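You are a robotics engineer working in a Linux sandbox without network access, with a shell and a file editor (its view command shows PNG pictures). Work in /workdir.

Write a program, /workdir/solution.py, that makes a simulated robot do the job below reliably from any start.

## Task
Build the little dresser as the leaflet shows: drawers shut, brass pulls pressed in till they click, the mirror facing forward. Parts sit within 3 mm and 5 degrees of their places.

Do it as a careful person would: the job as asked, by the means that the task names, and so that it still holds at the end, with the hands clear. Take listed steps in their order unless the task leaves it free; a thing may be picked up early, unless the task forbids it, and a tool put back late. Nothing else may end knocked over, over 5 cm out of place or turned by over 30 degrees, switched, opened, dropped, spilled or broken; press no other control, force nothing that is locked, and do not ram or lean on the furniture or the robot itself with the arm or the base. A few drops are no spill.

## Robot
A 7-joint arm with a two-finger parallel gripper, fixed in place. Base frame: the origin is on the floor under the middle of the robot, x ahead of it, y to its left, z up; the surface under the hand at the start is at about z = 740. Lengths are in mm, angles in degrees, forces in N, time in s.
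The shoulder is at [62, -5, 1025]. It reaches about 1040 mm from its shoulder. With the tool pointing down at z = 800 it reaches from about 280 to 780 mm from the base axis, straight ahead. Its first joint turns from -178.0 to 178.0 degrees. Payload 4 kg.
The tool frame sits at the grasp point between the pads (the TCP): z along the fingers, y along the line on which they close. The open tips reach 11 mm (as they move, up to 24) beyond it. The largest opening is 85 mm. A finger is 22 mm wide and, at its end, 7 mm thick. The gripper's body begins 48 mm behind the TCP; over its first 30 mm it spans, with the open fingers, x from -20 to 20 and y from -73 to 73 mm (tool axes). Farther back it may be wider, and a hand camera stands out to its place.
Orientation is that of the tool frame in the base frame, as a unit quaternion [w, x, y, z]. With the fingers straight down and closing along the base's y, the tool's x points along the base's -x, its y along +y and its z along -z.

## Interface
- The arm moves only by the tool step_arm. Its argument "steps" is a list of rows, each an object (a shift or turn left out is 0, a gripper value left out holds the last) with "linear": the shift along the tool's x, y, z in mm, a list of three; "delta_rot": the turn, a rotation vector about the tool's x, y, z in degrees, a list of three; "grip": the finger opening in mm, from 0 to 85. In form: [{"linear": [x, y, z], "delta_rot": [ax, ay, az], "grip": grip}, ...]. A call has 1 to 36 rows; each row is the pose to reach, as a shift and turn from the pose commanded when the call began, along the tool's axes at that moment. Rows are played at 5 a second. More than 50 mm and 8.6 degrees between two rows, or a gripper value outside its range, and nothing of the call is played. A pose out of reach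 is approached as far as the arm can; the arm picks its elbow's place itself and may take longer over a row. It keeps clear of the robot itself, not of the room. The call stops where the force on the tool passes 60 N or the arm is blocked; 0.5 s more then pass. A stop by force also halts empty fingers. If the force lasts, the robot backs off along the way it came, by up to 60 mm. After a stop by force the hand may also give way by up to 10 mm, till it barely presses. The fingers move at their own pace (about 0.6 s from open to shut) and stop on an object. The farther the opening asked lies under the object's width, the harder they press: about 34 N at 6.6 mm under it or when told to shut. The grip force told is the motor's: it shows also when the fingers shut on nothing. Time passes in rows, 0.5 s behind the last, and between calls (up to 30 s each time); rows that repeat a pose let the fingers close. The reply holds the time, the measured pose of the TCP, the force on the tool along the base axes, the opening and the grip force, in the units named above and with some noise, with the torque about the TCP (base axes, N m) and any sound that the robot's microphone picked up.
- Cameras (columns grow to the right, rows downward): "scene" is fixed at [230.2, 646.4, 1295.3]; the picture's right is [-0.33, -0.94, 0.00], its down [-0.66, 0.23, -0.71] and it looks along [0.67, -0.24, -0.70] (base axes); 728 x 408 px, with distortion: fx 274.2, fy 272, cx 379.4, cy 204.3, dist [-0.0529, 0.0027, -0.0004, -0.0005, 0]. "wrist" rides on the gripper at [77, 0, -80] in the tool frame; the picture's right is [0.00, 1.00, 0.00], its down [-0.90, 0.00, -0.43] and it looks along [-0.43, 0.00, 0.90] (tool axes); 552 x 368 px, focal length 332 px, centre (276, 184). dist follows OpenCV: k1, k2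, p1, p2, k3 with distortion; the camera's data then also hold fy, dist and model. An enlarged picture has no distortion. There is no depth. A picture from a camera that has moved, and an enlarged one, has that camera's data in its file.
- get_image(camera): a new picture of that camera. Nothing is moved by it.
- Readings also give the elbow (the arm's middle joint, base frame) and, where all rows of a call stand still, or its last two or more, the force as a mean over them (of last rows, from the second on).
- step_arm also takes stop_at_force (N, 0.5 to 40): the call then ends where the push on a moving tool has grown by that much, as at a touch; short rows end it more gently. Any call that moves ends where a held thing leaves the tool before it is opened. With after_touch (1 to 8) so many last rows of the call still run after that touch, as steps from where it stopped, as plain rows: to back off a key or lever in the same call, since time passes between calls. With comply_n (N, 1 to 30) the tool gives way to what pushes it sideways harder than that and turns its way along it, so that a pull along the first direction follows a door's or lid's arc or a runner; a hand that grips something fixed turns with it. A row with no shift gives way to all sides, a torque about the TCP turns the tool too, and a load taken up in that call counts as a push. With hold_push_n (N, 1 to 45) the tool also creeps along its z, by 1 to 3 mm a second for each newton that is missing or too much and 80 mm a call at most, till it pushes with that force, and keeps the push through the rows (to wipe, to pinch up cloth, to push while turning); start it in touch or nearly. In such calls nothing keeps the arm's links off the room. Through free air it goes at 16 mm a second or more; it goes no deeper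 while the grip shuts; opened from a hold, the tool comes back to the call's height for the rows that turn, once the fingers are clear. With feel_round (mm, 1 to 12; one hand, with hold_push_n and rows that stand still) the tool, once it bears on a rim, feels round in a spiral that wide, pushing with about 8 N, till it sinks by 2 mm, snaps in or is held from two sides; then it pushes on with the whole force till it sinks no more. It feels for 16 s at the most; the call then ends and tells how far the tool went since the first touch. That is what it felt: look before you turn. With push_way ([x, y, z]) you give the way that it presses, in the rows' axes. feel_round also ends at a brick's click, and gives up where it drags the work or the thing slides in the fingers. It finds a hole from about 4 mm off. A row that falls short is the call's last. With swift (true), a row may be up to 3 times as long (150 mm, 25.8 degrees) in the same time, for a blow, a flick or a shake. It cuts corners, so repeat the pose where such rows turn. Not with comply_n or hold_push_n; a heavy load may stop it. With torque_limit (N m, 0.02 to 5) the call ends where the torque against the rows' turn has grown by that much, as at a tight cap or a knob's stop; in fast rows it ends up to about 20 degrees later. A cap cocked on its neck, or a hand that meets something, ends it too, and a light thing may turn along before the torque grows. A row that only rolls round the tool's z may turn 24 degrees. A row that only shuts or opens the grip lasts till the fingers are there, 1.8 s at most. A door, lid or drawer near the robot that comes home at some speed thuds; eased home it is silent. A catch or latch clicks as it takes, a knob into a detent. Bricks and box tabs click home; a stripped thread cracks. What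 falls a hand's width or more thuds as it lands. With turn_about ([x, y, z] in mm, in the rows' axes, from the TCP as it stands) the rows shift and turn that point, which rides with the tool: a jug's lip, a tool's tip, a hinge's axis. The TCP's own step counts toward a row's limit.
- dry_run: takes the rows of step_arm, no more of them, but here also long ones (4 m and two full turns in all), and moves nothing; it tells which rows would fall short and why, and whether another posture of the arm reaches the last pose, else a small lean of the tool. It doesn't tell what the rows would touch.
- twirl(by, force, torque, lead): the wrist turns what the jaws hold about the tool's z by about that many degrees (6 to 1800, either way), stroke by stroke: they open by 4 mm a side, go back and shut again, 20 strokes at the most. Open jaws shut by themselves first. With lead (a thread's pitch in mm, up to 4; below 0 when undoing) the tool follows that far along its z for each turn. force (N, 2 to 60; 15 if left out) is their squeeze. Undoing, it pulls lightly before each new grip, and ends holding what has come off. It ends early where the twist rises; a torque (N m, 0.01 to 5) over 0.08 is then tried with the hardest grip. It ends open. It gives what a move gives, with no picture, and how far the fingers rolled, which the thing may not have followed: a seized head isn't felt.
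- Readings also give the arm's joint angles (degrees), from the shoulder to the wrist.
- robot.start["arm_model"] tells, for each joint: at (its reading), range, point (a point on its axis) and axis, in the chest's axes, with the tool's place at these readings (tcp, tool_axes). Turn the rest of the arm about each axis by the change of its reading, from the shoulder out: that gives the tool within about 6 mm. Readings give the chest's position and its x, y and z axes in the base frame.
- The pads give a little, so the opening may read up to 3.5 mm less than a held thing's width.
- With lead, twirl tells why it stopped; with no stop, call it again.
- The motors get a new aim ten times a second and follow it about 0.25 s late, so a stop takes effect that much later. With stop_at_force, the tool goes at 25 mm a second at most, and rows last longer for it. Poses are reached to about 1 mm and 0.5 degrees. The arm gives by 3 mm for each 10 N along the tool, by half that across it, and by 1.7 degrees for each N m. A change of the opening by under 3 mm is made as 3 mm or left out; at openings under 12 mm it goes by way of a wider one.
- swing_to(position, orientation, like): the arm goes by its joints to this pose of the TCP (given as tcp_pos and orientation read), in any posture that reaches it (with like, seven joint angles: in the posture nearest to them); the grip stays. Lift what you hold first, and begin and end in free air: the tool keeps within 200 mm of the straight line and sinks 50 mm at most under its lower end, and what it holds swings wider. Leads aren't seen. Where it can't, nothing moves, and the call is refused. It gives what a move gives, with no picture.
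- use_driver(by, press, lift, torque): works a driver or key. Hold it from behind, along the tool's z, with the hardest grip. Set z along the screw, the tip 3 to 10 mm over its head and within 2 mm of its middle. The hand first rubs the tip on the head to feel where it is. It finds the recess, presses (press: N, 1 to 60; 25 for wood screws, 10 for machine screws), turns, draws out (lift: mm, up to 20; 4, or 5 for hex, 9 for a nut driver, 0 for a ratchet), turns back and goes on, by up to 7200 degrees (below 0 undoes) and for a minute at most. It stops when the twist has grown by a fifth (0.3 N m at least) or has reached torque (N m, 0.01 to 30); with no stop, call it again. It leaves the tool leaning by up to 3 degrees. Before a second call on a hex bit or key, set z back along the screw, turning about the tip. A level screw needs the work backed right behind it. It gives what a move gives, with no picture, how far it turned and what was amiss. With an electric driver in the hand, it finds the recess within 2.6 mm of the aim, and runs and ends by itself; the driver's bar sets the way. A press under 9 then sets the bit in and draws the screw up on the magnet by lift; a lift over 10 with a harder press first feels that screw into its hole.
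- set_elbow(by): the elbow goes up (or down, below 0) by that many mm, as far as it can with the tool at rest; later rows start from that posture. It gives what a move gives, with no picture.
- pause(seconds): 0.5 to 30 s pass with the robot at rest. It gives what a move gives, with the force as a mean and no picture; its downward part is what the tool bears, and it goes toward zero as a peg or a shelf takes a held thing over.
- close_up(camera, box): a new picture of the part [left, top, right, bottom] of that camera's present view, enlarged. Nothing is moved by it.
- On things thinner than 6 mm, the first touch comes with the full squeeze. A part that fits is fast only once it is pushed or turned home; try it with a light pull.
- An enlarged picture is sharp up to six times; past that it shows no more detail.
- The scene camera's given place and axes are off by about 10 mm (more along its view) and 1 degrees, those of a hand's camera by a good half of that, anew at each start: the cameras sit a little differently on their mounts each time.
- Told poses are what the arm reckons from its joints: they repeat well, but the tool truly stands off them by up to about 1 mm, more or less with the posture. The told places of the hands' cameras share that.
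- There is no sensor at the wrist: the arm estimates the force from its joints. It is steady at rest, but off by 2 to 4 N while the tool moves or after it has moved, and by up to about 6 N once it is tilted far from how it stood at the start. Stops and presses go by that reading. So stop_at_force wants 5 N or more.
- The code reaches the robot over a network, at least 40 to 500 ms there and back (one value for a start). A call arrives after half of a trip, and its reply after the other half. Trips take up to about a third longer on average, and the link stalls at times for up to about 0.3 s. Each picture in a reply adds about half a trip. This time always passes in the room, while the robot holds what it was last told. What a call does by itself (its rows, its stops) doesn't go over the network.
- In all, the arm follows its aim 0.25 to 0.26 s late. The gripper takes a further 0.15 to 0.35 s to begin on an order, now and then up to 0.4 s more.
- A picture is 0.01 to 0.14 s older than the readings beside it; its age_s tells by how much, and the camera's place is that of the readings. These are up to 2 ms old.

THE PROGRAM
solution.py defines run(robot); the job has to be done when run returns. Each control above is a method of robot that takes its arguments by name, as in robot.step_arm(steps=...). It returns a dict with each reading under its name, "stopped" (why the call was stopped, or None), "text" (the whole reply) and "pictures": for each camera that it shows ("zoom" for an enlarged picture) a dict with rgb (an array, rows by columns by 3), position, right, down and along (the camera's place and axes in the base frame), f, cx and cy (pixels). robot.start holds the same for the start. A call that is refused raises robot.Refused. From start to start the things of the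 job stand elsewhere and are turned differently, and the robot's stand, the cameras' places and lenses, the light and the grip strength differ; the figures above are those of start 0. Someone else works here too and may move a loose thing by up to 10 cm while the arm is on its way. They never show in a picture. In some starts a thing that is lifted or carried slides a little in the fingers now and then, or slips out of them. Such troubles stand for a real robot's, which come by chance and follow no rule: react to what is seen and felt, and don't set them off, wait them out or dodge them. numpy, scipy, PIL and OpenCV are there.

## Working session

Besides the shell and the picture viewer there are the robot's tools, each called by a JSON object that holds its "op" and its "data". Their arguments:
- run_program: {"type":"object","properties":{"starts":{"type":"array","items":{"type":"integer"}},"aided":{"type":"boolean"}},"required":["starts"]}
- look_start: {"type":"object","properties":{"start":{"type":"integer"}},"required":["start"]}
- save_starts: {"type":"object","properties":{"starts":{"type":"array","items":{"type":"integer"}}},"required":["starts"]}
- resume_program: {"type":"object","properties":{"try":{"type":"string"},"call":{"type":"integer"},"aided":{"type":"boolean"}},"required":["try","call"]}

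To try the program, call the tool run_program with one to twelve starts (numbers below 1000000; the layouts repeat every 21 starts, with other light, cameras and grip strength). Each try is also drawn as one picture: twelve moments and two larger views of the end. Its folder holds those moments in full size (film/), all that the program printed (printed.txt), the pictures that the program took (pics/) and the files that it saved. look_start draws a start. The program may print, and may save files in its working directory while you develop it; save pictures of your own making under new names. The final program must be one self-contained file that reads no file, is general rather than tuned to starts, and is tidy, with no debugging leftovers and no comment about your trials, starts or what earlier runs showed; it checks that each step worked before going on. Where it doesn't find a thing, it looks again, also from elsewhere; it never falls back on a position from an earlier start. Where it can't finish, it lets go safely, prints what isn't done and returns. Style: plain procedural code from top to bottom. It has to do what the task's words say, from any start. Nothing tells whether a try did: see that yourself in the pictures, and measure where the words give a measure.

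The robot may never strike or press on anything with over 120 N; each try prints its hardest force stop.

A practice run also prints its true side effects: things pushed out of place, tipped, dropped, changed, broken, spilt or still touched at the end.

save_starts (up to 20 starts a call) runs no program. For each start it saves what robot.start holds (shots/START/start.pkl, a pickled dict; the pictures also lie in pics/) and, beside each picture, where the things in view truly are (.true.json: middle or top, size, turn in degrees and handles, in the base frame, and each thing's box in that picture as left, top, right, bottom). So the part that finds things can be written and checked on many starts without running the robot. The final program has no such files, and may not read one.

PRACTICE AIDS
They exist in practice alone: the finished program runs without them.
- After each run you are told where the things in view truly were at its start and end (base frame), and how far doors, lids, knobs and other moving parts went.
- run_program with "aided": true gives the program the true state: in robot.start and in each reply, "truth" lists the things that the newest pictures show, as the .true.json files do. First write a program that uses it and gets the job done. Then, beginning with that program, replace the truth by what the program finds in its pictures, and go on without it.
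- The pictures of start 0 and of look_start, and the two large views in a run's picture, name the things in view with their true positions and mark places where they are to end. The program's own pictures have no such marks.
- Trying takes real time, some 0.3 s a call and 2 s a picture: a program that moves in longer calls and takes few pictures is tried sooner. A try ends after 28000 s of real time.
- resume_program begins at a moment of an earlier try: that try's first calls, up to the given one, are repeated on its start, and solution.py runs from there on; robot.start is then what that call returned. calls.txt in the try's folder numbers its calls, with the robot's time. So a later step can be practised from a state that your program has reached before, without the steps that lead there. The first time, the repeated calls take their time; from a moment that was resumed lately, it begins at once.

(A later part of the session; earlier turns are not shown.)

```bash
cd /workdir; cat src/c_arm.py
```

```text
# ---------------------------------------------------------------- the arm and its ways

UPPER_ARM, FOREARM, HAND = 420.8, 314.4, 309.5
LOWEST = np.array([-175, -126, -175, 12, -175, -117, -175])
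HIGHEST = np.array([175, 126, 175, 145, 175, 117, 175])
MAST = np.array([-110, 175])
SWIVELS = np.arange(-80.0, 81, 10)
MOUNT = shift(77, 0, -80) @ turn(y=-25.5) @ turn(z=90)

state = SimpleNamespace()


def begin(robot):
    """Sets up what the program knows at the start."""
    state.robot = robot
    state.reply = robot.start
    state.aim = measured()
    state.opening = 85
    state.shoulder = np.array(robot.start["chest position"]) + (60, 0, 0)
    state.table = 740.0
    state.camera_error = np.eye(4)
    state.unseen = 220
    state.poses = {}
    state.riders = {"plinth": {}, **deepcopy(STOCK)}
    state.stances = {name: np.eye(4) for name in PLACES}
    state.lost = {}
    state.sounds = ""
    state.held = None
    state.random = np.random.default_rng(0)


def measured():
    w, x, y, z = state.reply["orientation"]
    return pose(state.reply["tcp_pos"], Rotation.from_quat((x, y, z, w)).as_rotvec(degrees=True))


def tips(opening):
    """How far the finger tips stand out beyond the TCP."""
    return np.sqrt(57.15 ** 2 - (opening / 2 - 5.5) ** 2) - 32.7


@cache
def hand_boxes(opening):
    pad, tip = opening / 2, tips(opening)
    boxes = (block(-20, 20, -73, 73, -78, tip - 62, GREY) + block(-30, 30, -66, 66, -100, -78, GREY)
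             + block(-38, 38, -38, 38, -160, -100, GREY) + block(-46, 46, -46, 46, -355, -160, GREY)
             + block(0, 88, -46, 46, -170, -128, GREY) + block(-56, -30, -22, 22, -122, -80, GREY))
    for side in (-1, 1):
        boxes += (block(-11, 11, side * pad, side * (pad + 8), tip - 20, tip, GREY)
                  + block(-13.5, 13.5, side * pad, side * (pad + 20), tip - 38, tip - 20, GREY)
                  + block(-19.5, 19.5, side * pad, side * min(pad + 42, 74), tip - 62, tip - 38, GREY))
    return np.array(boxes + block(38, 100, -22, 22, -115, -68, GREY))


@cache
def hand_corners(opening):
    return np.concatenate([list(product(*box[:6].reshape(3, 2))) for box in hand_boxes(opening)])


def about(axis, angles):
    return Rotation.from_euler(axis, np.reshape(angles, (-1, 1))).as_matrix()


def links(joints):
    """The axes of the upper arm and of the forearm for rows of joint angles."""
    q = np.radians(np.atleast_2d(joints)).T
    upper = about("z", q[0]) @ about("y", q[1])
    return upper, upper @ about("z", -q[2]) @ about("y", q[3])


def tool_at(joints):
    """The tool's poses for rows of joint angles."""
    q = np.radians(np.atleast_2d(joints)).T
    upper, fore = links(joints)
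    hand = fore @ about("z", -q[4]) @ about("y", q[5]) @ about("z", np.pi - q[6])
    tools = np.tile(np.eye(4), (len(hand), 1, 1))
    tools[:, :3, :3] = hand
    tools[:, :3, 3] = state.shoulder + (UPPER_ARM * upper + FOREARM * fore + HAND * hand)[:, :, 2]
    return tools


def off_mast(joints):
    """How far the arm's middle line stays from the mast on the robot's stand."""
    upper, fore = links(joints)
    elbow = UPPER_ARM * upper[:, None, :2, 2]
    shares = np.linspace(0, 1, 9)[:, None]
    line = np.concatenate([shares * elbow, elbow + shares * FOREARM * fore[:, None, :2, 2]], 1)
    return np.linalg.norm(line - MAST, axis=2).min(1)


def joints_for(tool):
    """The joint angles for a pose, a row for each swivel, and their margins to the limits."""
    wrist = tool[:3, 3] - HAND * tool[:3, 2] - state.shoulder
    bend = (wrist @ wrist - UPPER_ARM ** 2 - FOREARM ** 2) / (2 * UPPER_ARM * FOREARM)
    q3 = np.radians(SWIVELS)
    q4 = np.full(len(q3), np.arccos(np.clip(bend, -1, 1)))
    x, y = FOREARM * np.sin(q4) * np.cos(q3), -FOREARM * np.sin(q4) * np.sin(q3)
    z = UPPER_ARM + FOREARM * np.cos(q4)
    out = np.sqrt(np.maximum(x ** 2 + z ** 2 - wrist[2] ** 2, 0))
    q2 = np.arctan2(out, wrist[2]) - np.arctan2(x, z)
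    q1 = np.arctan2(wrist[1], wrist[0]) - np.arctan2(y, out)
    shoulder = np.degrees([q1, q2, q3, q4]).T
    hand = links(shoulder)[1].transpose(0, 2, 1) @ tool[:3, :3]
    q5 = -np.arctan2(hand[:, 1, 2], hand[:, 0, 2])
    q6 = np.arccos(np.clip(hand[:, 2, 2], -1, 1))
    q7 = np.arctan2(hand[:, 2, 1], hand[:, 2, 0])
    joints = np.c_[shoulder, np.degrees([q5, q6, q7]).T]
    margin = np.minimum.reduce([np.minimum(joints - LOWEST, HIGHEST - joints).min(1), joints[:, 5],
                                (out - 100) / 4, (off_mast(joints) - 90) / 2])
    return joints, margin - 30 * max(bend - 1, 0)


def posture(*tools):
    """The joint angles for the first pose, in the swivel that suits all the poses, and its ease."""
    joints, margins = zip(*(joints_for(tool) for tool in tools))
    ease = np.minimum(np.min(margins, 0), 25) - 0.08 * np.abs(SWIVELS)
    ease[np.ptp(joints, axis=0).max(1) > 120] = -99
    best = ease.argmax()
    return joints[0][best], ease[best]


def solids(frames, boxes):
    """The middles, axes and half sizes of the boxes at each of the frames."""
    frames = np.reshape(frames, (-1, 4, 4))
    low, high = boxes[:, 0:6:2], boxes[:, 1:6:2]
    middles = (low + high) / 2 @ frames[:, :3, :3].transpose(0, 2, 1) + frames[:, None, :3, 3]
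    return (middles.reshape(-1, 3), np.repeat(frames[:, :3, :3], len(boxes), 0),
            np.tile((high - low) / 2, (len(frames), 1)))


def joined(*many):
    """Several sets of solids as one."""
    return [np.concatenate(column) for column in zip(*many)]


def obstacles(without=()):
    """The table, the robot's foot and all known things but the held one."""
    fixed = block(*(state.shoulder[[0, 0, 1, 1]] + (-60, 60, -60, 60)), 0, 1090, GREY)
    if "table" not in without:
        fixed += block(-2000, 2000, -2000, 2000, 0, state.table + state.unseen, GREY)
    return joined(solids(np.eye(4), np.array(fixed)),
                  *(solids(frame, boxes_of(name)) for name, frame in state.poses.items()
                    if name != state.held and name not in without))


def clearance(frames, boxes, others):
    """For each frame, how far the boxes stay from the other solids; told up to 40 mm."""
    middle, axes, half = solids(frames, boxes)
    gaps = np.full(len(middle), 40.0)
    local = np.einsum("ijk,jkl->ijl", middle[:, None] - others[0], others[1])
    rough = np.linalg.norm(np.maximum(np.abs(local) - others[2], 0), axis=2)
    i, j = np.nonzero(rough - np.linalg.norm(half, axis=1)[:, None] < 40)
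    own = axes[i].transpose(0, 2, 1) @ others[1][j]
    plain = np.broadcast_to(np.eye(3), own.shape)
    across = np.cross(own[:, :, None], plain[:, None]).reshape(-1, 9, 3)
    across[np.linalg.norm(across, axis=2) < 1e-3] = (0, 0, 1)
    across /= np.linalg.norm(across, axis=2, keepdims=True)
    ways = np.concatenate([own, plain, across], 1)
    room = (np.abs(ways @ local[i, j, :, None]) - np.abs(ways) @ others[2][j, :, None]
            - np.abs(ways @ own.transpose(0, 2, 1)) @ half[i, :, None])
    np.minimum.at(gaps, i, room.max((1, 2)))
    return gaps.reshape(-1, len(boxes)).min(1)


def room_along(tools, others):
    """The clearance of the hand and of what it holds at each of these poses."""
    gaps = clearance(tools, hand_boxes(state.opening), others)
    if state.held:
        gaps = np.minimum(gaps, clearance(tools @ state.grasp, boxes_of(state.held), others))
    return gaps


def lose(name, frame):
    """Notes that a part is missing, and where it last was."""
    state.lost[name] = middle_of(name, frame)
    for table in (state.poses, state.stances, *state.riders.values()):
        table.pop(name, None)


def heed(reply, aim):
    """Takes in the reply to a move; tells whether the move ran to its end."""
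    state.reply = reply
    state.sounds += str(reply.get("heard", ""))
    state.aim = measured() if reply["stopped"] else aim
    if state.held and (reply["gripper_width"] < state.hold.width - 4.5
                       or "left the tool" in str(reply["stopped"])):
        name, state.held = state.held, None
        lose(name, state.aim @ state.grasp)
        raise Trouble(f"the {name} slipped out of the fingers")
    return not reply["stopped"]


def settle():
    heed(state.robot.pause(seconds=0.6), state.aim)


def grip(opening):
    """Opens or shuts the fingers with the tool at rest; tells how wide they stand then."""
    heed(state.robot.step_arm(steps=3 * [{"grip": opening}]), state.aim)
    state.opening = max(opening, state.reply["gripper_width"])
    return state.reply["gripper_width"]


def follow(tools, **options):
    """Moves the tool through these poses, one a row; tells whether nothing stopped it."""
    for first in range(0, len(tools), 33):
        batch = list(tools[first:first + 33])
        steps = [offset(state.aim, tool) for tool in batch + 2 * batch[-1:]]
        rows = [{"linear": list(by[:3]), "delta_rot": list(by[3:])} for by in steps]
        if not heed(state.robot.step_arm(steps=rows, **options), batch[-1]):
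            return False
    return True


def slide(goal, pace=20.0, **options):
    """Moves the tool straight to a pose, `pace` mm a row; tells whether nothing stopped it."""
    by = offset(state.aim, goal)
    count = int(max(np.linalg.norm(by[:3]) / pace, np.linalg.norm(by[3:]) / 4) + 1)
    return follow([moved(state.aim, by * (i + 1) / count) for i in range(count)], **options)


def creep(goal, force, pace=2.0):
    """Moves straight and slowly till the tool is there or meets this force; tells what is left."""
    slide(goal, pace, stop_at_force=force)
    return apart(measured(), goal)[0]


def waypoint(tool, height, reach):
    """The pose raised to a height and drawn in to a reach."""
    result = tool.copy()
    out = tool[:2, 3] - state.shoulder[:2]
    result[:2, 3] -= out * max(1 - reach / np.linalg.norm(out), 0)
    result[2, 3] = max(tool[2, 3], height)
    return result


def route(start, end):
    """Postures that lead from one to the other, as clear of all things as can be."""
    others = obstacles()
    ends = tool_at([start, end])
    gaps = room_along(ends, others)
    routes = [[start, end]]
    for height, reach in product((820, 870, 930, 1000, 1070, 1140, 1210), (800, 600, 500, 420)):
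        raised = []
        for joints, tool in zip((start, end), ends):
            options, margins = joints_for(waypoint(tool, height, reach))
            cost = np.abs(options - joints).max(1) - 3 * np.minimum(margins, 10)
            raised.append([options[cost.argmin()]] if margins[cost.argmin()] > 3 else [])
        routes += [[start, *raised[0], *raised[1], end]] if all(raised) else []
        routes += [[start, *one, end] for one in raised if one]
    routes += [[start, np.r_[(start[0] + end[0]) / 2, 20, 0, 80, 0, 70, (start[6] + end[6]) / 2], end]]
    routes.sort(key=lambda way: np.linalg.norm(np.diff(way, axis=0), axis=1).sum())
    best, best_share = None, 0.1
    for way in routes:
        path = np.concatenate([np.linspace(a, b, int(np.abs(b - a).max() / 2.5) + 3)
                               for a, b in zip(way, way[1:])])
        if off_mast(path).min() < min(88, off_mast(start)[0] - 5):
            continue
        tools = tool_at(path)
        gone = np.linalg.norm(tools[:, None, :3, 3] - ends[:, :3, 3], axis=2)
        need = np.clip((0.7 * gaps + 0.15 * gone).min(1), 3, 35)
        share = (room_along(tools, others) / need).min()
        if share > best_share:
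            best, best_share = way, share
        if share >= 1:
            break
    return best


def swing(tool, joints):
    """Moves to a nearby pose by the joints, or else straight."""
    x, y, z, w = Rotation.from_matrix(tool[:3, :3]).as_quat()
    try:
        reply = state.robot.swing_to(position=list(tool[:3, 3]), orientation=[w, x, y, z],
                                     like=list(joints))
        arrived = heed(reply, tool)
    except state.robot.Refused:
        arrived = slide(tool)
    if not arrived:
        raise Trouble(f"the arm was stopped on its way: {state.reply['stopped']}")


def travel(goal, *later):
    """Takes the tool through free air to a pose, in a posture that also reaches the later ones.

    Tells whether there was a clear way.
    """
    end, ease = posture(goal, *later)
    way = route(np.array(state.reply["joint angles"]), end) if ease > 0 else None
    if way is None:
        return False
    stops = []
    for a, b in zip(way, way[1:]):
        count = int(np.ceil(np.abs((b - a) / (40, 30, 40, 40, 40, 40, 90)).max() - 0.05))
        stops += list(np.linspace(a, b, count + 1)[1:])
    for joints in stops[:-1]:
        swing(tool_at(joints)[0], joints)
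    swing(goal, end)
    settle()
    return True
```

```bash
cd /workdir; cat src/f_plan.py
```

```text
# ---------------------------------------------------------------- holds

HOVER = 75


def hold_of(tool, width, opening, cost, skew=np.eye(4)):
    """The tool's pose in a part's frame, how thick the part is there, and the hold's drawbacks.

    The part turns by `skew` as the fingers shut on it.
    """
    return SimpleNamespace(tool=tool, width=width, opening=opening, cost=cost, skew=skew)


def top_holds(width, opening, spot, heading, alongs, leans, foot=None):
    """Holds from above, from either end of a part.

    The camera should see the part's near `foot`: how far out and how high that is, and how far
    out the camera has to be for it.
    """
    found = []
    for end, along, lean in product((0, 180), alongs, leans):
        tool = shift(x=along, z=spot[2]) @ downward(0, lean)
        cost = 0.08 * abs(along) + 0.12 * abs(lean)
        if foot:
            camera = tool @ MOUNT
            _, down, ahead = apply(inverse(camera), (foot[0], 0, foot[1]))
            cost += min(max(foot[2] - camera[0, 3], 0)
                        + 2 * max(-np.degrees(down / ahead) - 27, 0), 20)
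        found.append(hold_of(shift(*spot[:2]) @ turn(z=heading + end) @ tool, width, opening, cost))
    return found


def pull_holds():
    """Holds on a pull's head in which the pads end just behind the pin and just over the table."""
    found = []
    for lean in (20, 24, 28, 32):
        tool = downward(-90, -lean)
        fore, rear = apply(tool, [(-11, 0, tips(16)), (11, 0, tips(16))])
        found.append(hold_of(shift(y=-1.2 - fore[1], z=-7 - rear[2]) @ tool, 16, 26, 0.4 * lean - 8))
    return found


def handling(holds, lift, hosts, looks, way=(0, 0, 1), turns=((0, 0, 0),)):
    """How a part is put in.

    It comes free of its stand after `lift`.  `hosts` tells which parts take it in, and at which
    of its points.  It goes home against `way`, with a look at each of the distances in `looks`,
    the last just before it enters.  It sits the same after each of the `turns`.
    """
    return SimpleNamespace(holds=holds, lift=lift, hosts=hosts, looks=looks, way=np.array(way),
                           turns=[turn(*by) for by in turns])


LEANS = range(-40, 41, 5)
EITHER_WAY = ((0, 0, 0), (0, 0, 180))
SIDE = handling(top_holds(10, 26, (0, 4, 128), 90, range(-20, 31, 10), LEANS, (60, 0, 78)),
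                14, {"plinth": (0, 0, 0)}, (50, 19))
HANDLING = {
    "left side": SIDE, "right side": SIDE,
    "back": handling(top_holds(6, 34, (0, 0, 120), 0, range(20, 61, 10), LEANS, (89.5, 0, 107)),
                     14, {"left side": (-89.5, 0, 128), "right side": (89.5, 0, 128)}, (168, 133),
                     turns=EITHER_WAY),
    "drawer": handling(top_holds(9, 25, (0, -4.5, 35), 0, range(-20, 21, 10), LEANS[3:-3], (80, 32, 0)),
                       40, {"left side": (-85, 0, 16), "right side": (85, 0, 16)}, (109, 109), (0, -1, 0)),
    "top": handling(top_holds(22, 40, (0, 0, 46), 0, (0,), (0,)),
                    20, {"left side": (-90, 0, 4), "right side": (90, 0, 4)}, (42, 12)),
    "pull": handling(pull_holds(), 10, {"drawer": (0, 0, 0)}, (30, 12), (0, -1, 0),
                     [(0, roll, 0) for roll in (0, -20, 20, -40, 40)]),
    "post": handling(top_holds(12, 26, (0, 0, 92), 90, (0,), LEANS, (7.5, 0, 30)),
                     12, {"top": (0, 0, 12)}, (48, 17), turns=EITHER_WAY),
    "mirror": handling(top_holds(8, 30, (0, 0, 100), 0, range(0, 46, 9), LEANS, (66, 0, 84)),
                       14, {"post 1": (-70, 0, 70), "post 2": (70, 0, 70)}, (104, 75, 19)),
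}


def side_pinches(inward):
    return [(-5, 5, -56, 64, 0, 133, 0), (-5, 5, -38, 38, 128, 133, 1),
            (*sorted((5 * inward, 12 * inward)), -53.5, 47, 37, 84, 2)]


# Where else the fingers can pinch a part: boxes, each with the axis along which they close.
PINCHES = {
    "left side": side_pinches(1), "right side": side_pinches(-1),
    "back": [(-89.5, 89.5, -3, 3, 0, 127, 1)],
    "drawer": [(-93.7, 93.7, -9, 0, 0, 40, 1), (-78, 78, 97, 103, 4, 32, 1),
               (-84, -78, 0, 97, 4, 32, 0), (78, 84, 0, 97, 4, 32, 0)],
    "top": [(-40, 40, -11, 11, 20, 34, 1), (-105.8, 105.8, -69, 69, 0, 20, 2)],
    "pull": [(-8, 8, -13, -1, -1.6, 1.6, 0), (-2.5, 2.5, -14, 8, -2.5, 2.5, 1)],
    "post": [(-6, 6, -6, 6, 35, 83, 0), (-6, 6, -6, 6, 35, 80, 1)],
    "mirror": [(-61, 61, -4, 4, 0, 100, 1), (-79, -61, -3, 3, 56, 68, 2), (61, 79, -3, 3, 56, 68, 2)],
}


def skews_of(name, frame):
    """The turns that a part may make as the fingers shut on it, each with its cost."""
    if kind_of(name) != "pull" or stand_of(name) != name:
        return [(np.eye(4), 0)]
    head = shift(*apply(frame, (0, -7, 0)))
    costs = {by: abs(by) * np.hypot(*frame[:2, 1]) for by in range(-75, 91, 15)}
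    return [(inverse(frame) @ head @ turn(z=by) @ inverse(head) @ frame, cost)
            for by, cost in costs.items() if cost < 35]


def pinches_at(name, frame, site, half, angle):
    """Holds on the two faces of a box of a part, with the tool turned by an angle between them."""
    base, width = site @ turn(y=angle), 2 * half[1]
    face = (np.arange(1500)[:, None] * (0.7549, 0, 0.5698) % 1 * 2 - 1) * half * (1, 0, 1)
    x, _, z = apply(turn(y=-angle), face).T
    weight = apply(inverse(base), middle_of(name))[::2]
    lowest = apply(frame @ base, hand_corners(width))[:, 2].min() - state.table
    found = []
    for side, depth in product(np.linspace(x.min() - 7, x.max() + 7, 15), (4, 6, 9, 13, 18, 24)):
        strip = np.abs(x - side) < 11
        tip = z[strip].min() + depth if strip.any() else -999
        covered = strip & (z < tip) & (z > tip - 34)
        area = 4 * half[0] * half[2] * covered.mean()
        step = np.array([side, 0, tip - tips(width)])
        if area > 15 and lowest + (frame @ base)[2, :3] @ step > 0.8:
            patch = np.array([x[covered].mean(), z[covered].mean()])
            rim = min(11 - abs(patch[0] - side), tip - patch[1])
            found.append((base @ shift(*step), 150 / area + 12 / rim
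                          + 0.7 * np.linalg.norm(patch - weight) / np.sqrt(area)))
    return found


def pinches(name, frame):
    """All sorts of holds by which the fingers could take a part as it lies."""
    others = obstacles(without=[name])
    found = []
    for (skew, extra), (*box, axis), flip, angle in product(
            skews_of(name, frame), PINCHES[kind_of(name)], (0, 180), range(0, 360, 8)):
        low, high = np.reshape(box, (3, 2)).T
        width = high[axis] - low[axis]
        site = pose((low + high) / 2, ((0, 0, 90), (0, 0, 0), (90, 0, 0))[axis]) @ turn(z=flip)
        if (frame @ skew @ site @ turn(y=angle))[2, 2] > -0.2:
            continue
        options = pinches_at(name, frame @ skew, site, np.abs((high - low) @ site[:3, :3]) / 2, angle)
        if options:
            tools = np.array([frame @ skew @ tool for tool, _ in options])
            shut = clearance(tools, hand_boxes(width + 4), joined(solids(frame @ skew, boxes_of(name)), others))
            holds = []
            for opening, risk in ((min(width + 14, 85), 0), (min(width + 8, 85), 8)):
                if not holds:
                    gaps = np.minimum(shut, clearance(tools, hand_boxes(opening),
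                                                      joined(solids(frame, boxes_of(name)), others)))
                    holds = [hold_of(tool, width, opening, cost + extra + risk + 3 * max(1.5 - gap, 0), skew)
                             for (tool, cost), gap in zip(options, gaps) if gap > 0.4]
            found += sorted(holds, key=lambda hold: hold.cost)[:7:2]
    return found


# ---------------------------------------------------------------- places

STEPS = ("right side", "left side", "back", "drawer 1", "drawer 2", "drawer 3", "top",
         "pull 1", "pull 2", "pull 3", "post 1", "post 2", "mirror")

SOCKETS = {"rack": [pose((x, 0, 6), (0, 0, yaw)) for x in (96, 32, -32, -96) for yaw in (0, 180)],
           "post holder": [pose((x, 0, 4), (0, 0, yaw)) for x in (-25, 25) for yaw in (0, 90, 180, 270)]}
SIDE_RESTS = [("rack", turn(), 0), ("rack", turn(x=-90), 15), ("rack", turn(x=180), 25),
              (None, turn(y=90), 25), (None, turn(y=-90), 25)]

# Where a part can be set down (in a stand or on the table), how it is turned there, and at what cost.
RESTS = {
    "left side": SIDE_RESTS, "right side": SIDE_RESTS,
    "back": [("rack", turn(z=90) @ turn(y=by), 15 * (by % 180 > 0)) for by in (0, 90, 180, 270)],
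    "mirror": [("rack", turn(z=90) @ turn(y=by), cost) for by, cost in ((0, 0), (72.2, 15), (-72.2, 15), (180, 25))]
    + [(None, turn(x=by), 25) for by in (90, -90)],
    "post": [("post holder", turn(), 0)] + [(None, turn(x=90) @ turn(z=by), 15) for by in (0, 90, 180, 270)],
    "drawer": [(None, turn(), 0)] + [(None, turn(y=90 * side) @ turn(z=-5.4 * side), 25) for side in (-1, 1)],
    "top": [(None, turn(), 0)],
    "pull": [(None, turn(), 0), (None, turn(y=180), 0), (None, turn(x=90), 15)],
}


def stand_of(name):
    """The thing that the part waits in or sits on, or else the part itself."""
    return next((stand for stand, riders in state.riders.items() if name in riders), name)


def move_to_stand(name, stand, frame):
    """Notes that a part has left the stand that it was in, and where it is now."""
    state.riders.get(stand_of(name), {}).pop(name, None)
    if stand:
        state.riders[stand][name] = None
    note(name, frame)


def straightened(name):
    """A part's pose between the fingers: one that leans a little in its stand stands up."""
    stance = state.stances.get(name)
    return state.poses[name] if stance is None else upright(state.poses[name] @ inverse(stance)) @ stance


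def tidied(name, frame):
    """Of the poses in which a back or a pull looks just the same, the most upright one."""
    middle = shift(*middle_of(name) * (1, 0, 1))
    step = {"back": 180, "pull": 0.5}.get(kind_of(name), 360)
    return max((frame @ middle @ turn(y=by) @ inverse(middle) for by in np.arange(0, 360, step)),
               key=lambda same: same[2, 2])


def hosts_of(name):
    hosts = HANDLING[kind_of(name)].hosts
    return {name.replace("pull", host) if host == "drawer" else host: at for host, at in hosts.items()}


def place_of(name):
    """Where a part belongs, going by where the parts that take it in truly stand."""
    place = upright(state.poses["plinth"]) @ PLACES[name]
    points = np.array([apply(inverse(place) @ state.poses[host] @ inverse(PLACES[host]) @ PLACES[name], at)
                       for host, at in hosts_of(name).items()])
    miss = (points - list(hosts_of(name).values())).mean(0)
    miss[2] = state.table + 22 + PLACES[name][2, 3] - place[2, 3] if "pull" in name else miss[2]
    return place @ pose(miss, (0, 0, bearing(points[-1] - points[0])))


def on_way_in(name, out):
    """The part's pose `out` mm before its place; a drawer floats midway between its runners."""
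    return place_of(name) @ shift(*(out * HANDLING[kind_of(name)].way + (0, 0, 2.2 * ("drawer" in name))))


def lane_of(name):
    """The part's poses on its way in, from the first look on; a drawer comes down into its lane."""
    frames = [on_way_in(name, out) for out in np.linspace(HANDLING[kind_of(name)].looks[0], 0, 5)]
    return np.array([shift(z=60) @ frames[0]] * ("drawer" in name) + frames)


def free_spots(name, stance):
    """Some roomy places on the table, not far from a part, where it can stand in this way."""
    hull = cv2.convexHull(np.float32(state.outline))
    low, high = state.outline.min(0), state.outline.max(0)
    frames = np.array([pose((x, y, state.table), (0, 0, yaw)) for x, y, yaw in product(
        np.arange(low[0], high[0], 35), np.arange(low[1], high[1], 35), range(0, 360, 30))])
    corners = corners_of(name, stance)
    frames = frames[[all(cv2.pointPolygonTest(hull, tuple(point[:2]), True) > 10
                         for point in apply(frame, 0.3 * corners)) for frame in frames]]
    others = obstacles(without=[name, "table"])
    if "drawer 3" not in state.riders["plinth"]:
        lane = upright(state.poses["plinth"]) @ shift(y=-120)
        others = joined(others, solids(lane, np.array(block(-100, 100, -60, 60, -20, 100, GREY))))
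    room = clearance(frames, np.c_[corners.min(0) - 40, corners.max(0) + 40].reshape(1, 6), others) + 40
    worth = room - np.linalg.norm(frames[:, :3, 3] - middle_of(name, state.poses[name]), axis=1) / 15
    worth[room < 12] = -np.inf
    chosen = []
    while len(chosen) < 70 and worth.max() > -np.inf:
        distance = np.linalg.norm(frames[:, :3, 3] - frames[worth.argmax(), :3, 3], axis=1)
        chosen += list(frames[(distance == 0) & (worth > -np.inf)])
        worth[distance < 80] = -np.inf
    return chosen


def rests_of(name):
    """The places where a part can be set down, in groups by how it is turned there."""
    others = obstacles(without=[name])
    groups = []
    for stand, rotation, cost in RESTS[kind_of(name)]:
        points = np.concatenate([apply(rotation, list(product(*box[:6].reshape(3, 2))))
                                 for box in boxes_of(name)])
        stance = shift(0, -middle_of(name, rotation)[1], -points[:, 2].min()) @ rotation
        if stand:
            spots = [upright(state.poses[stand]) @ socket for socket in SOCKETS[stand]]
            room = clearance(shift(z=3) @ spots @ stance, boxes_of(name), others)
        else:
            spots = free_spots(name, stance)
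            room = np.full(len(spots), 3)
        groups.append([SimpleNamespace(stand=stand, stance=stance, frame=spot @ stance, onward=None,
                                       merit=-cost - 2 * max(2 - gap, 0), upright=not cost)
                       for spot, gap in zip(spots, room) if gap > 0.3])
    return [group for group in groups if group]


# ---------------------------------------------------------------- planning

HOPELESS = -150


def picking(name, frame, hold):
    """The tool's poses above a part, on it, and with the part lifted."""
    tool = frame @ hold.tool
    return [tool @ shift(z=-HOVER), tool, shift(z=HANDLING[kind_of(name)].lift + 20) @ tool]


def merit_of(tools, hold, others):
    """How easily and how clear of the other things the hand gets to these poses; 0 at best."""
    ease = posture(*tools)[1]
    if ease < 1:
        return ease - 200
    room = min(clearance(np.array(tools), hand_boxes(hold.opening), others).min(),
               clearance(tools[1], hand_boxes(hold.width), others)[0])
    return min(ease, 12) - 12 + 2 * (min(room, 5) - 5) - 200 * (room < 0.3)


def ways_in(name, source):
    """The holds and turns with which a part can be put into its place, best first."""
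    how = HANDLING[kind_of(name)]
    others, own = obstacles(without=[source, *in_the_way(name)]), solids(np.eye(4), boxes_of(name))
    lane = lane_of(name)
    found = []
    for hold, spin in product(how.holds, how.turns):
        tools = lane @ spin @ hold.tool
        if clearance(hold.tool, hand_boxes(0)[-1:], own)[0] > 3:
            merit = merit_of([*tools, tools[-1] @ shift(z=-HOVER)], hold, others)
            found.append(SimpleNamespace(merit=merit - hold.cost - 6 * abs(spin[0, 2]), hold=hold, spin=spin))
    return sorted(found, key=lambda way: -way.merit)


def straight_plan(name, frame, ways, others):
    """The best way to take a part from this pose straight to its place."""
    best = SimpleNamespace(merit=-999)
    for way in ways:
        if way.merit < max(best.merit, HOPELESS):
            break
        merit = way.merit + merit_of(picking(name, frame, way.hold), way.hold, others)
        if merit > best.merit:
            best = SimpleNamespace(merit=merit, hold=way.hold, spin=way.spin, rest=None)
    return best


def rest_at(name, rest, frame):
    """Notes that a part has come to a resting place, in about this pose."""
    move_to_stand(name, rest.stand, tidied(name, frame))
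    state.stances[name] = rest.stance @ inverse(frame) @ state.poses[name]


def merit_onward(name, rest, ways):
    """How well a part that is not upright at a resting place could be set upright from there."""
    saved = state.poses, state.riders, state.stances
    same = np.allclose(rest.stance, state.stances.get(name, 0))
    state.poses, state.riders, state.stances = deepcopy(saved)
    rest_at(name, rest, rest.frame)
    merit = max(straight_plan(name, state.poses[name], ways, obstacles(without=[name])).merit,
                detour(name, ways, upright_only=True).merit)
    state.poses, state.riders, state.stances = saved
    return merit if same else max(merit, -85)


def detour(name, ways=None, hold=None, upright_only=False):
    """The best way to set a part down so that it can then be taken in one of these ways.

    With a hold, the part is in the fingers already.
    """
    frame = state.poses[name] if hold else straightened(name)
    others = obstacles(without=[name])
    takes = [(0, hold)] if hold else [
        (merit_of(picking(name, frame @ one.skew, one), one, others) - one.cost, one)
        for one in pinches(name, frame) + ([] if "pull" in name else HANDLING[kind_of(name)].holds)]
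    takes = [(merit, one) for merit, one in takes if merit > HOPELESS]
    pairs = []
    for rests in rests_of(name) if takes else ():
        if upright_only and not rests[0].upright:
            continue
        for rest in rests if ways else ():
            rest.merit += (straight_plan(name, tidied(name, rest.frame), ways, others).merit if rest.upright
                           else ways[0].merit - 35)
        rests.sort(key=lambda rest: -rest.merit)
        for merit, one in takes:
            tools = np.array([frame @ one.skew, rests[0].frame]) @ one.tool
            leans = np.degrees(np.arccos(-0.999 * tools[:, 2, 2]))
            if leans[1] < 100 and apply(tools[1], hand_corners(one.width))[:, 2].min() > state.table + 0.3:
                pairs.append((merit - 5 - leans @ leans / 700, one, rests))
    best, patience = SimpleNamespace(merit=-999), 24
    pairs.sort(key=lambda pair: -pair[0] - pair[2][0].merit)
    for count, (merit, one, rests) in enumerate(pairs):
        if count > 12 and best.merit > pairs[0][0] + pairs[0][2][0].merit - 10 - count / 10:
            break
        for rest in rests:
            if merit + rest.merit > max(best.merit, HOPELESS):
                total = merit + rest.merit + merit_of(picking(name, rest.frame, one), one, others)
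                if total > max(best.merit, HOPELESS) and ways and not rest.upright:
                    if rest.onward is None and patience:
                        rest.onward, patience = merit_onward(name, rest, ways), patience - 1
                    total += min((-999 if rest.onward is None else rest.onward) - ways[0].merit + 35, 0)
                if total > best.merit:
                    best = SimpleNamespace(merit=total, hold=one, rest=rest)
    return best


def lane_gaps(name):
    """How far each of the things that stand free is from a part on its way in."""
    lane, built = lane_of(name), ["plinth", *state.riders["plinth"]]
    return {other: clearance(lane, boxes_of(name), solids(frame, boxes_of(other))).min()
            for other, frame in state.poses.items() if other not in built and other != state.held}


def in_the_way(name):
    """The loose parts that have to be set aside before this one can go in."""
    return [other for other, gap in lane_gaps(name).items()
            if gap < 6 and other in STEPS and stand_of(other) == other]


def like_parts(name):
    return [part for part in STEPS if kind_of(part) == kind_of(name) and stand_of(part) != "plinth"]


def give_name(name, source):
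    """Swaps the names of two like parts."""
    for table in (state.poses, state.stances, *state.riders.values()):
        table.update({b: table.pop(a) for a, b in {name: source, source: name}.items() if a in table})


def plan(name):
    """Which part to move next on the way to having this one in its place, and how."""
    blocking = in_the_way(name)
    sources = like_parts(name)
    sources = ([part for part in sources if part in blocking]
               or [part for part in sources if part not in state.stances] or sources)
    for other in blocking:
        if other != sources[0]:
            aside = detour(other)
            if aside.merit > HOPELESS or lane_gaps(name)[other] < 2.5:
                return other, aside
    ways = ways_in(name, sources[0])
    plans = [(part, straight_plan(part, straightened(part), ways, obstacles(without=[part])))
             for part in sources]
    if max(one.merit for _, one in plans) < ways[0].merit - 20:
        for part in sources:
            plans.append((part, detour(part, ways)))
            if plans[-1][1].merit > ways[0].merit - 40:
                break
    source, best = max(plans, key=lambda entry: entry[1].merit)
    give_name(name, source)
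    return name, best


def choose_front():
    """The plinth is the same from both sides: makes that one the front which suits the arm."""
    poses, riders = state.poses, state.riders
    merits = {}
    for flip in (0, 180):
        state.poses, state.riders = deepcopy((poses, riders))
        note("plinth", poses["plinth"] @ turn(z=flip))
        merits[flip] = 0
        for name in STEPS:
            ways, blocking = ways_in(name, name), in_the_way(name)
            gap = min(gap for other, gap in lane_gaps(name).items() if other not in blocking)
            merits[flip] += min(gap - 8, 0) - 200 * (gap < 2) + max(
                ways[0].merit - 20, straight_plan(name, straightened(name), ways, obstacles([name])).merit)
            merits[flip] -= 15 * (name == "drawer 1") * max(len(blocking) - any("drawer" in b for b in blocking), 0)
            move_to_stand(name, "plinth", place_of(name))
    state.poses, state.riders = poses, riders
    note("plinth", poses["plinth"] @ turn(z=max(merits, key=merits.get)))
```

```bash
cd /workdir; cat src/g_job.py
```

```text
# ---------------------------------------------------------------- measuring at close range

# How far a part may sit off its place in the dresser, or in its stand: shifts, then turns.
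PLAY = {"left side": (0.4, 0.4, 0.2, 0.1, 0.5, 0.3), "right side": (0.4, 0.4, 0.2, 0.1, 0.5, 0.3),
        "back": (0.5, 0.4, 0.3, 0.3, 0.1, 0.2), "drawer": (0.8, 0.6, 0.4, 0.2, 0.1, 0.3),
        "top": (0.5, 0.5, 0.3, 0.1, 0.1, 0.3), "pull": (0.3, 0.5, 0.3, 0.3, 0.3, 0.3),
        "post": (0.3, 0.3, 0.2, 1.5, 1.5, 1), "mirror": (1.5, 0.5, 0.3, 2, 0.2, 0.4)}
STOCK_PLAY = {"left side": (0.6, 2, 0.3, 0.2, 1, 0.4), "right side": (0.6, 2, 0.3, 0.2, 1, 0.4),
              "back": (3, 1, 0.3, 4, 0.1, 0.6), "mirror": (3, 1, 0.3, 3, 0.1, 0.6),
              "post": (0.5, 0.5, 0.2, 2, 2, 1.5)}


def zoom_on(view, points, margin=15):
    """An enlarged view of these points."""
    pixels = pixels_of(view, points)
    size = np.array(view.free.shape[::-1], float)
    low, high = np.clip(pixels.min(0) - margin, 0, size), np.clip(pixels.max(0) + margin, 0, size)
    half = size * np.clip(((high - low) / size).max(), 0.25, 0.6) / 2
    middle = np.clip((low + high) / 2, half, size - half)
    return look(box=list(np.r_[middle - half, middle + half]))


def brass_share(name, frame, view):
    """How much of a pull at this pose shows as brass."""
    points = apply(frame, SKINS["pull"][0])
    at = pixel_index(view, pixels_of(view, 0.8 * points + 0.2 * middle_of(name, frame)))
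    return view.colours[at][view.free[at], BRASS].sum() / max(view.free[at].sum(), 100)


def sight_pull(name, view):
    """Measures a pull that lies in its pocket or on the table; tells whether it is there."""
    frame = state.poses[name]
    if stand_of(name) == name:
        spread = (6, 3, 0, 0, 0, 10) if name in state.stances else (1.5, 1.5, 0.3, 1, 0, 3)
        frame = fit_pull(name, frame, [zoom_on(view, corners_of(name, frame), 40)], spread)[0]
        note(name, frame)
    return brass_share(name, frame, view) > 0.5


def sight_stock(name):
    """Measures a waiting part from above it; tells whether it is still about where it was."""
    stand, kind = stand_of(name), kind_of(name)
    views = [look()]
    if stand != name and not refine(stand, views):
        if not find_again(stand):
            raise Trouble(f"the {stand} is not to be found")
        return False
    if kind == "pull":
        there = sight_pull(name, views[0])
    elif stand == name and name in state.stances and state.stances[name][2, 2] > 0.99:
        there = refine(name, views)
        if not there and find_again(name):
            return False
    else:
        views.append(zoom_on(views[0], corners_of(name, state.poses[name])))
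        spread = STOCK_PLAY[kind] if stand != name and state.stances[name][2, 2] > 0.99 else (
            (1, 1, 1, 0.6, 0.6, 0.6) if name not in state.stances else (2.5, 2.5, 2.5, 2, 2, 2))
        frame, share, _ = fit(name, state.poses[name], views, spread)
        there = share > 0.4
        note(name, frame)
    if not there:
        lose(name, state.poses[name])
        raise Trouble(f"the {name} is not where it was")
    return True


def sight_dresser(name, views):
    """Measures the dresser, and the parts that are to take this one in."""
    frame, share, _ = fit("plinth", state.poses["plinth"], views, (1.5, 1.5, 0.5, 0.15, 0.15, 0.7))
    if share < 0.3:
        raise Trouble("the dresser is not where it was")
    note("plinth", frame)
    for host in hosts_of(name):
        if host != "plinth":
            note(host, fit(host, state.poses[host], views, PLAY[kind_of(host)])[0])


def nearest_foot(name, view):
    """The lowest of the held part's edge points that the view shows."""
    points = apply(state.poses[name], EDGES[kind_of(name)][0] + EDGES[kind_of(name)][2])
    points = points[view.free[pixel_index(view, pixels_of(view, points))]
                    & (cast(camera_of(view)[:3, 3], points, {name: state.poses[name]})[0] > 0.999)]
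    return points[points[:, 2] < points[:, 2].min(initial=1e6) + 10]


def pull_slip(frame, view):
    """How far the held pull shows above this pose, going by the lower rim of its face."""
    heights = np.arange(-7, 7, 0.05)
    points = apply(frame, [[(x, -13.5, z - 7.2) for x in (-0.6, 0, 0.6)] for z in heights])
    brass = view.colours[(*pixel_index(view, pixels_of(view, points)), BRASS)].mean(1)
    return heights[np.cumsum(brass - 0.7).argmin()]


def sight_held(name, thorough):
    """Measures how the part sits in the fingers; gives the views.

    A thorough look also finds it where it has slid or turned between the pads.
    """
    views = [look()]
    tool = views[0].tool
    if kind_of(name) == "pull":
        if not thorough:
            slip = pull_slip(tool @ state.taken, zoom_on(views[0], corners_of(name, state.poses[name])))
            if abs(slip) > 1.5:
                raise Trouble(f"the {name} has slid in the fingers")
            state.grasp = state.taken @ shift(z=slip)
        return views
    pads = tool @ shift(z=8)
    droop = 1.2 if kind_of(name) == "drawer" else 0.3
    if thorough:
        along = np.cross(tool[:3, 1], (0, 0, 1))
        starts = [shift(*(aside * along - (0, 0, down))) @ tool
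                  for down, aside in product((0, 5, 10, 15, 20), (0, -5, 5))]
        starts += [pads @ turn(y=by) @ inverse(pads) @ tool for by in (-8, -5, -2.5, 2.5, 5, 8)]
        frames = [fit(name, start @ state.taken, views, (2, 0.7, 2 if i else 0.6, droop, 0.5, 0.3), pads)[0]
                  for i, start in enumerate(starts)]
        best = np.argmax([proof(name, frame, views[0]) + 2.5 * (i == 0) for i, frame in enumerate(frames)])
        if best or apart(tool @ state.taken, frames[0])[0] > 2:
            state.taken = centred(inverse(tool) @ frames[best], state.hold)
            state.poses[name] = tool @ state.taken
    foot = nearest_foot(name, views[0])
    if kind_of(name) not in BULKY and len(foot):
        views.append(zoom_on(views[0], foot, 60))
    frame, share, _ = fit(name, tool @ state.taken, views, (1.2, 0.7, 0.6, droop, 0.5, 0.3), pads)
    state.grasp, state.poses[name] = inverse(tool) @ frame, frame
    if not thorough and share < state.share - 0.1:
        return sight_held(name, True)
    state.share = share
    return views


# ---------------------------------------------------------------- handling the parts

BULKY = ("drawer", "top")
NUDGES = ((0, 0), (0, 0), (0, -1.5), (0, 1.5), (1.3, -0.7), (-1.3, -0.7), (1.3, 0.7), (-1.3, 0.7))


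def go_to(goal, *later):
    if not travel(goal, *later):
        raise Trouble("no clear way for the arm")


def centred(grasp, hold):
    """The grasp nearest to this one in which the part lies flat between the pads, as in the hold."""
    miss = offset(np.eye(4), grasp @ hold.tool)
    return pose((miss[0], state.pad_middle, miss[2]), miss[3:] * (0, 1, 0)) @ inverse(hold.tool)


def take(name, hold):
    """Takes a part up; tells whether it was still about where the hold was planned for."""
    grip(max(60, hold.opening))
    planned = picking(name, straightened(name), hold)
    go_to(*planned)
    if not sight_stock(name) or apart(planned[1], straightened(name) @ hold.tool)[0] > 10:
        return False
    above, on, lifted = picking(name, straightened(name), hold)
    grip(hold.opening)
    if creep(on @ shift(z=-20), 8, pace=5) > 2.5 or creep(on, 7) > 2.5:
        slide(above)
        raise Trouble(f"the fingers were stopped on their way to the {name}")
    if abs(grip(0) - hold.width + 1) > 3:
        grip(hold.opening)
        slide(above)
        raise Trouble(f"the fingers missed the {name}")
    state.grasp = state.taken = centred(inverse(measured()) @ straightened(name), hold)
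    move_to_stand(name, None, state.poses[name])
    state.held, state.hold = name, hold
    if creep(shift(z=lifted[2, 3] - on[2, 3]) @ state.aim, 20, pace=4) > 3:
        raise Trouble(f"the {name} does not come free")
    return True


def let_go(name, stand):
    """Opens the fingers and draws the hand back."""
    state.held = None
    move_to_stand(name, stand, measured() @ state.grasp)
    grip(state.hold.opening)
    creep(state.aim @ shift(z=-HOVER), 12, pace=5)


def wriggle(name, pose_at, start, end, way, swing):
    """Feeds the held part in slowly, swinging it a little to all sides; tells whether it went."""
    middle = shift(*middle_of(name))
    tools = []
    for i, out in enumerate(np.arange(start, end, -0.125)):
        aside = np.zeros(3)
        aside[way == 0] = swing * np.sin(2 * np.pi * i / np.array([11, 8]))
        wobble = pose(aside, (0, 0, 0.55 * np.sin(2 * np.pi * i / 6.3)))
        tools.append(pose_at(out) @ middle @ wobble @ inverse(middle) @ inverse(state.grasp))
    return follow(tools, stop_at_force=7)


def set_down(name, rest):
    """Brings the held part to a resting place and lets go."""
    spot = inverse(state.poses[rest.stand]) @ rest.frame if rest.stand else None
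    depth = HANDLING[kind_of(name)].lift if rest.stand else 0

    def pose_at(out):
        return shift(z=out) @ (upright(state.poses[rest.stand]) @ spot if rest.stand else rest.frame)

    def tool(out):
        return pose_at(out) @ inverse(state.grasp)

    go_to(tool(depth + 35), tool(0))
    for attempt in range(4):
        if kind_of(name) != "pull":
            views = sight_held(name, True)
            if rest.stand:
                refine(rest.stand, views)
        if creep(tool(depth + 5), 6, pace=4) < 2 or not rest.stand:
            if attempt:
                wriggle(name, pose_at, depth + 2, depth - 4, np.array([0, 0, 1]), attempt / 2)
            if creep(tool(-2.5), 5, pace=1) < 7 or not rest.stand:
                slide(shift(z=0.7) @ state.aim)
                let_go(name, rest.stand)
                frame = shift(z=pose_at(0)[2, 3] - state.poses[name][2, 3]) @ state.poses[name]
                note(name, tidied(name, frame))
                state.stances[name] = rest.stance @ inverse(frame) @ state.poses[name]
                return
        slide(tool(depth + 12), 3)
    raise Trouble(f"the {name} could not be set down")


def still_out(name):
    """How far the held part still is from its place, along its way in."""
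    return (inverse(place_of(name)) @ measured() @ state.grasp)[:3, 3] @ HANDLING[kind_of(name)].way


def press_home(name, tool):
    """Pushes the held pull into its hole; tells whether it clicked."""
    creep(tool(-1), 8, pace=1.5)
    for out in range(-3, -12, -2):
        if "snap" in state.sounds or still_out(name) > 5 or np.linalg.norm(state.reply["wrist_force"]) > 14:
            break
        slide(tool(out), 2)
    return "snap" in state.sounds


def push_home(name, tool):
    """Pushes the held part home; tells whether it got there.

    A wide part that meets something at one end turns between the pads before any force is felt.
    """
    if kind_of(name) in ("back", "top", "mirror"):
        before = state.grasp
        creep(tool(max(HANDLING[kind_of(name)].looks[-1] - 21, -1.5)), 7, pace=1.5)
        sight_held(name, True)
        if abs(offset(inverse(before), inverse(state.grasp))[4]) > 1.8:
            return False
    return creep(tool(-2.5), 8, pace=2) < 6


def put_in(name, chosen):
    """Brings the held part to its place, pushes it home and lets go."""
    how = HANDLING[kind_of(name)]
    aside = np.zeros(3)

    def pose_at(out):
        return on_way_in(name, out) @ shift(*aside) @ chosen.spin

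    def tool(out):
        return pose_at(out) @ inverse(state.grasp)

    def sight(thorough):
        views = sight_held(name, thorough)
        if kind_of(name) not in BULKY:
            sight_dresser(name, views)

    go_to(*(lane_of(name) @ chosen.spin @ inverse(state.grasp)))
    sight(True)
    for out in how.looks[1:]:
        if creep(tool(out), 6, pace=3) > 2:
            raise Trouble(f"the {name} met something on its way in")
        sight(False)
    state.sounds = ""
    for attempt, aside[how.way == 0] in enumerate(NUDGES):
        mouth = how.looks[-1] - 5
        creep(tool(mouth + 3), 7)
        if attempt or kind_of(name) in ("back", "mirror"):
            wriggle(name, pose_at, mouth + 2, mouth - 3.5, how.way, 1.0 if attempt else 0.3)
        if (press_home if kind_of(name) == "pull" else push_home)(name, tool):
            return let_go(name, "plinth")
        slide(state.aim @ state.grasp @ inverse(chosen.spin) @ shift(*(how.looks[-1] - still_out(name)) * how.way)
              @ chosen.spin @ inverse(state.grasp), 3)
        sight(True)
    slide(tool(how.looks[0]), 3)
    raise Trouble(f"the {name} does not go into its place")


def check(name):
    """Looks whether a part that was let go sits in its place."""
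    views = [look()]
    note(name, place_of(name))
    sight_dresser(name, views)
    if kind_of(name) == "pull":
        share = brass_share(name, place_of(name), views[0])
    else:
        frame, share, _ = fit(name, place_of(name), views, np.maximum(PLAY[kind_of(name)], 0.7))
        note(name, frame)
    if share < 0.45:
        lose(name, state.poses[name])
        raise Trouble(f"the {name} does not show in its place")


# ---------------------------------------------------------------- the job

def prepare():
    """Finds the kit, and how the camera sits on the hand."""
    state.white = white_of(state.robot.start["pictures"]["wrist"]["rgb"])
    views = survey()
    calibrate()
    for name in LOOSE[1:]:
        if name in state.poses:
            refine(name, [best_view(middle_of(name, state.poses[name]), views)], (6, 6, 0.5, 0.1, 0.1, 1.5))
    state.outline = np.concatenate([corners_of(name, frame)[:, :2] for name, frame in state.poses.items()])
    choose_front()


def preview(name):
    """Measures the dresser from near the pose in which a bulky part will hide it."""
    above = (place_of(name) @ (shift(z=60) if name == "top" else shift(y=35, z=100))
             @ ways_in(name, name)[0].hold.tool)
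    sight_dresser(name, views_from([shift(z=up) @ above for up in (30, 0, 60)], 1))


def withdraw():
    """Draws the hand out from among the things, by the roomiest way."""
    if not state.held:
        grip(max(state.reply["gripper_width"], 30))
    others = obstacles()
    if room_along(state.aim[None], others)[0] < 25:
        ways = [-state.aim[:3, 2], np.array([0, 0, 1]), -state.poses["plinth"][:3, 1]]
        paths = [np.array([shift(*far * way) @ state.aim for far in (5, 10, 20, 35, 50)]) for way in ways]
        creep(max(paths, key=lambda path: np.minimum(room_along(path, others), 10).sum())[-1], 15, pace=4)


def put_aside():
    """Sets the held part down where it can be taken again."""
    look()
    chosen = detour(state.held, hold=hold_of(inverse(state.grasp), state.hold.width, state.hold.opening, 0))
    if chosen.merit < HOPELESS:
        raise Trouble(f"there is no place to set the {state.held} down")
    set_down(state.held, chosen.rest)


def recover():
    """Empties the hand, finds what is missing, and measures the things on the table anew."""
    withdraw()
    if state.held:
        put_aside()
    for name in list(state.lost):
        seek(name)
    views = views_of("plinth", state.poses["plinth"], 450, 2)
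    if not refine("plinth", views, (6, 6, 0.5, 0.1, 0.1, 3)) and not find_again("plinth"):
        raise Trouble("the dresser is not to be found")


def advance(name):
    """Makes one move towards having a part in its place."""
    part, chosen = plan(name)
    if chosen.merit < HOPELESS:
        raise Trouble(f"there is no way to take the {part}")
    if kind_of(name) in BULKY and not chosen.rest:
        preview(name)
    if take(part, chosen.hold):
        if chosen.rest:
            set_down(part, chosen.rest)
        else:
            put_in(name, chosen)
            check(name)


def build(name):
    """Gets a part into its place, trying anew after a mishap."""
    troubled = False
    for _ in range(12):
        try:
            if troubled:
                recover()
            troubled = False
            advance(name)
            if stand_of(name) == "plinth":
                return
        except Trouble as trouble:
            print(f"At the {name}: {trouble}.")
            troubled = True
    raise Trouble(f"the {name} could not be put in")


def inspect():
    """Takes the hand clear of the dresser and tells which parts do not show in their places."""
    keep_above(200)
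    state.unseen = 0
    views = views_of("plinth", shift(z=90) @ state.poses["plinth"], 400, 3)
    refine("plinth", views)
    amiss = []
    for name in STEPS:
        place = upright(state.poses["plinth"]) @ PLACES[name]
        if kind_of(name) != "pull":
            frame = fit(name, state.poses[name], views, np.maximum(PLAY[kind_of(name)], 0.7))[0]
            if np.linalg.norm(middle_of(name, frame) - middle_of(name, place)) > 3 or apart(frame, place)[1] > 5:
                amiss.append(name)
    return amiss


def give_up():
    """Sets down what is held, if that can be done, and takes the hand out of the way."""
    try:
        withdraw()
        if state.held:
            put_aside()
        keep_above(200)
    except Trouble as trouble:
        print(f"While clearing away: {trouble}.")


def run(robot):
    begin(robot)
    try:
        prepare()
        for name in STEPS:
            build(name)
        amiss = inspect()
        print(f"Not quite in place: {', '.join(amiss)}." if amiss else "The dresser is built.")
    except Trouble as trouble:
        left = [name for name in STEPS if stand_of(name) != "plinth"]
        print(f"Stopped, since {trouble}. Not put in: {', '.join(left)}.")
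        give_up()
```

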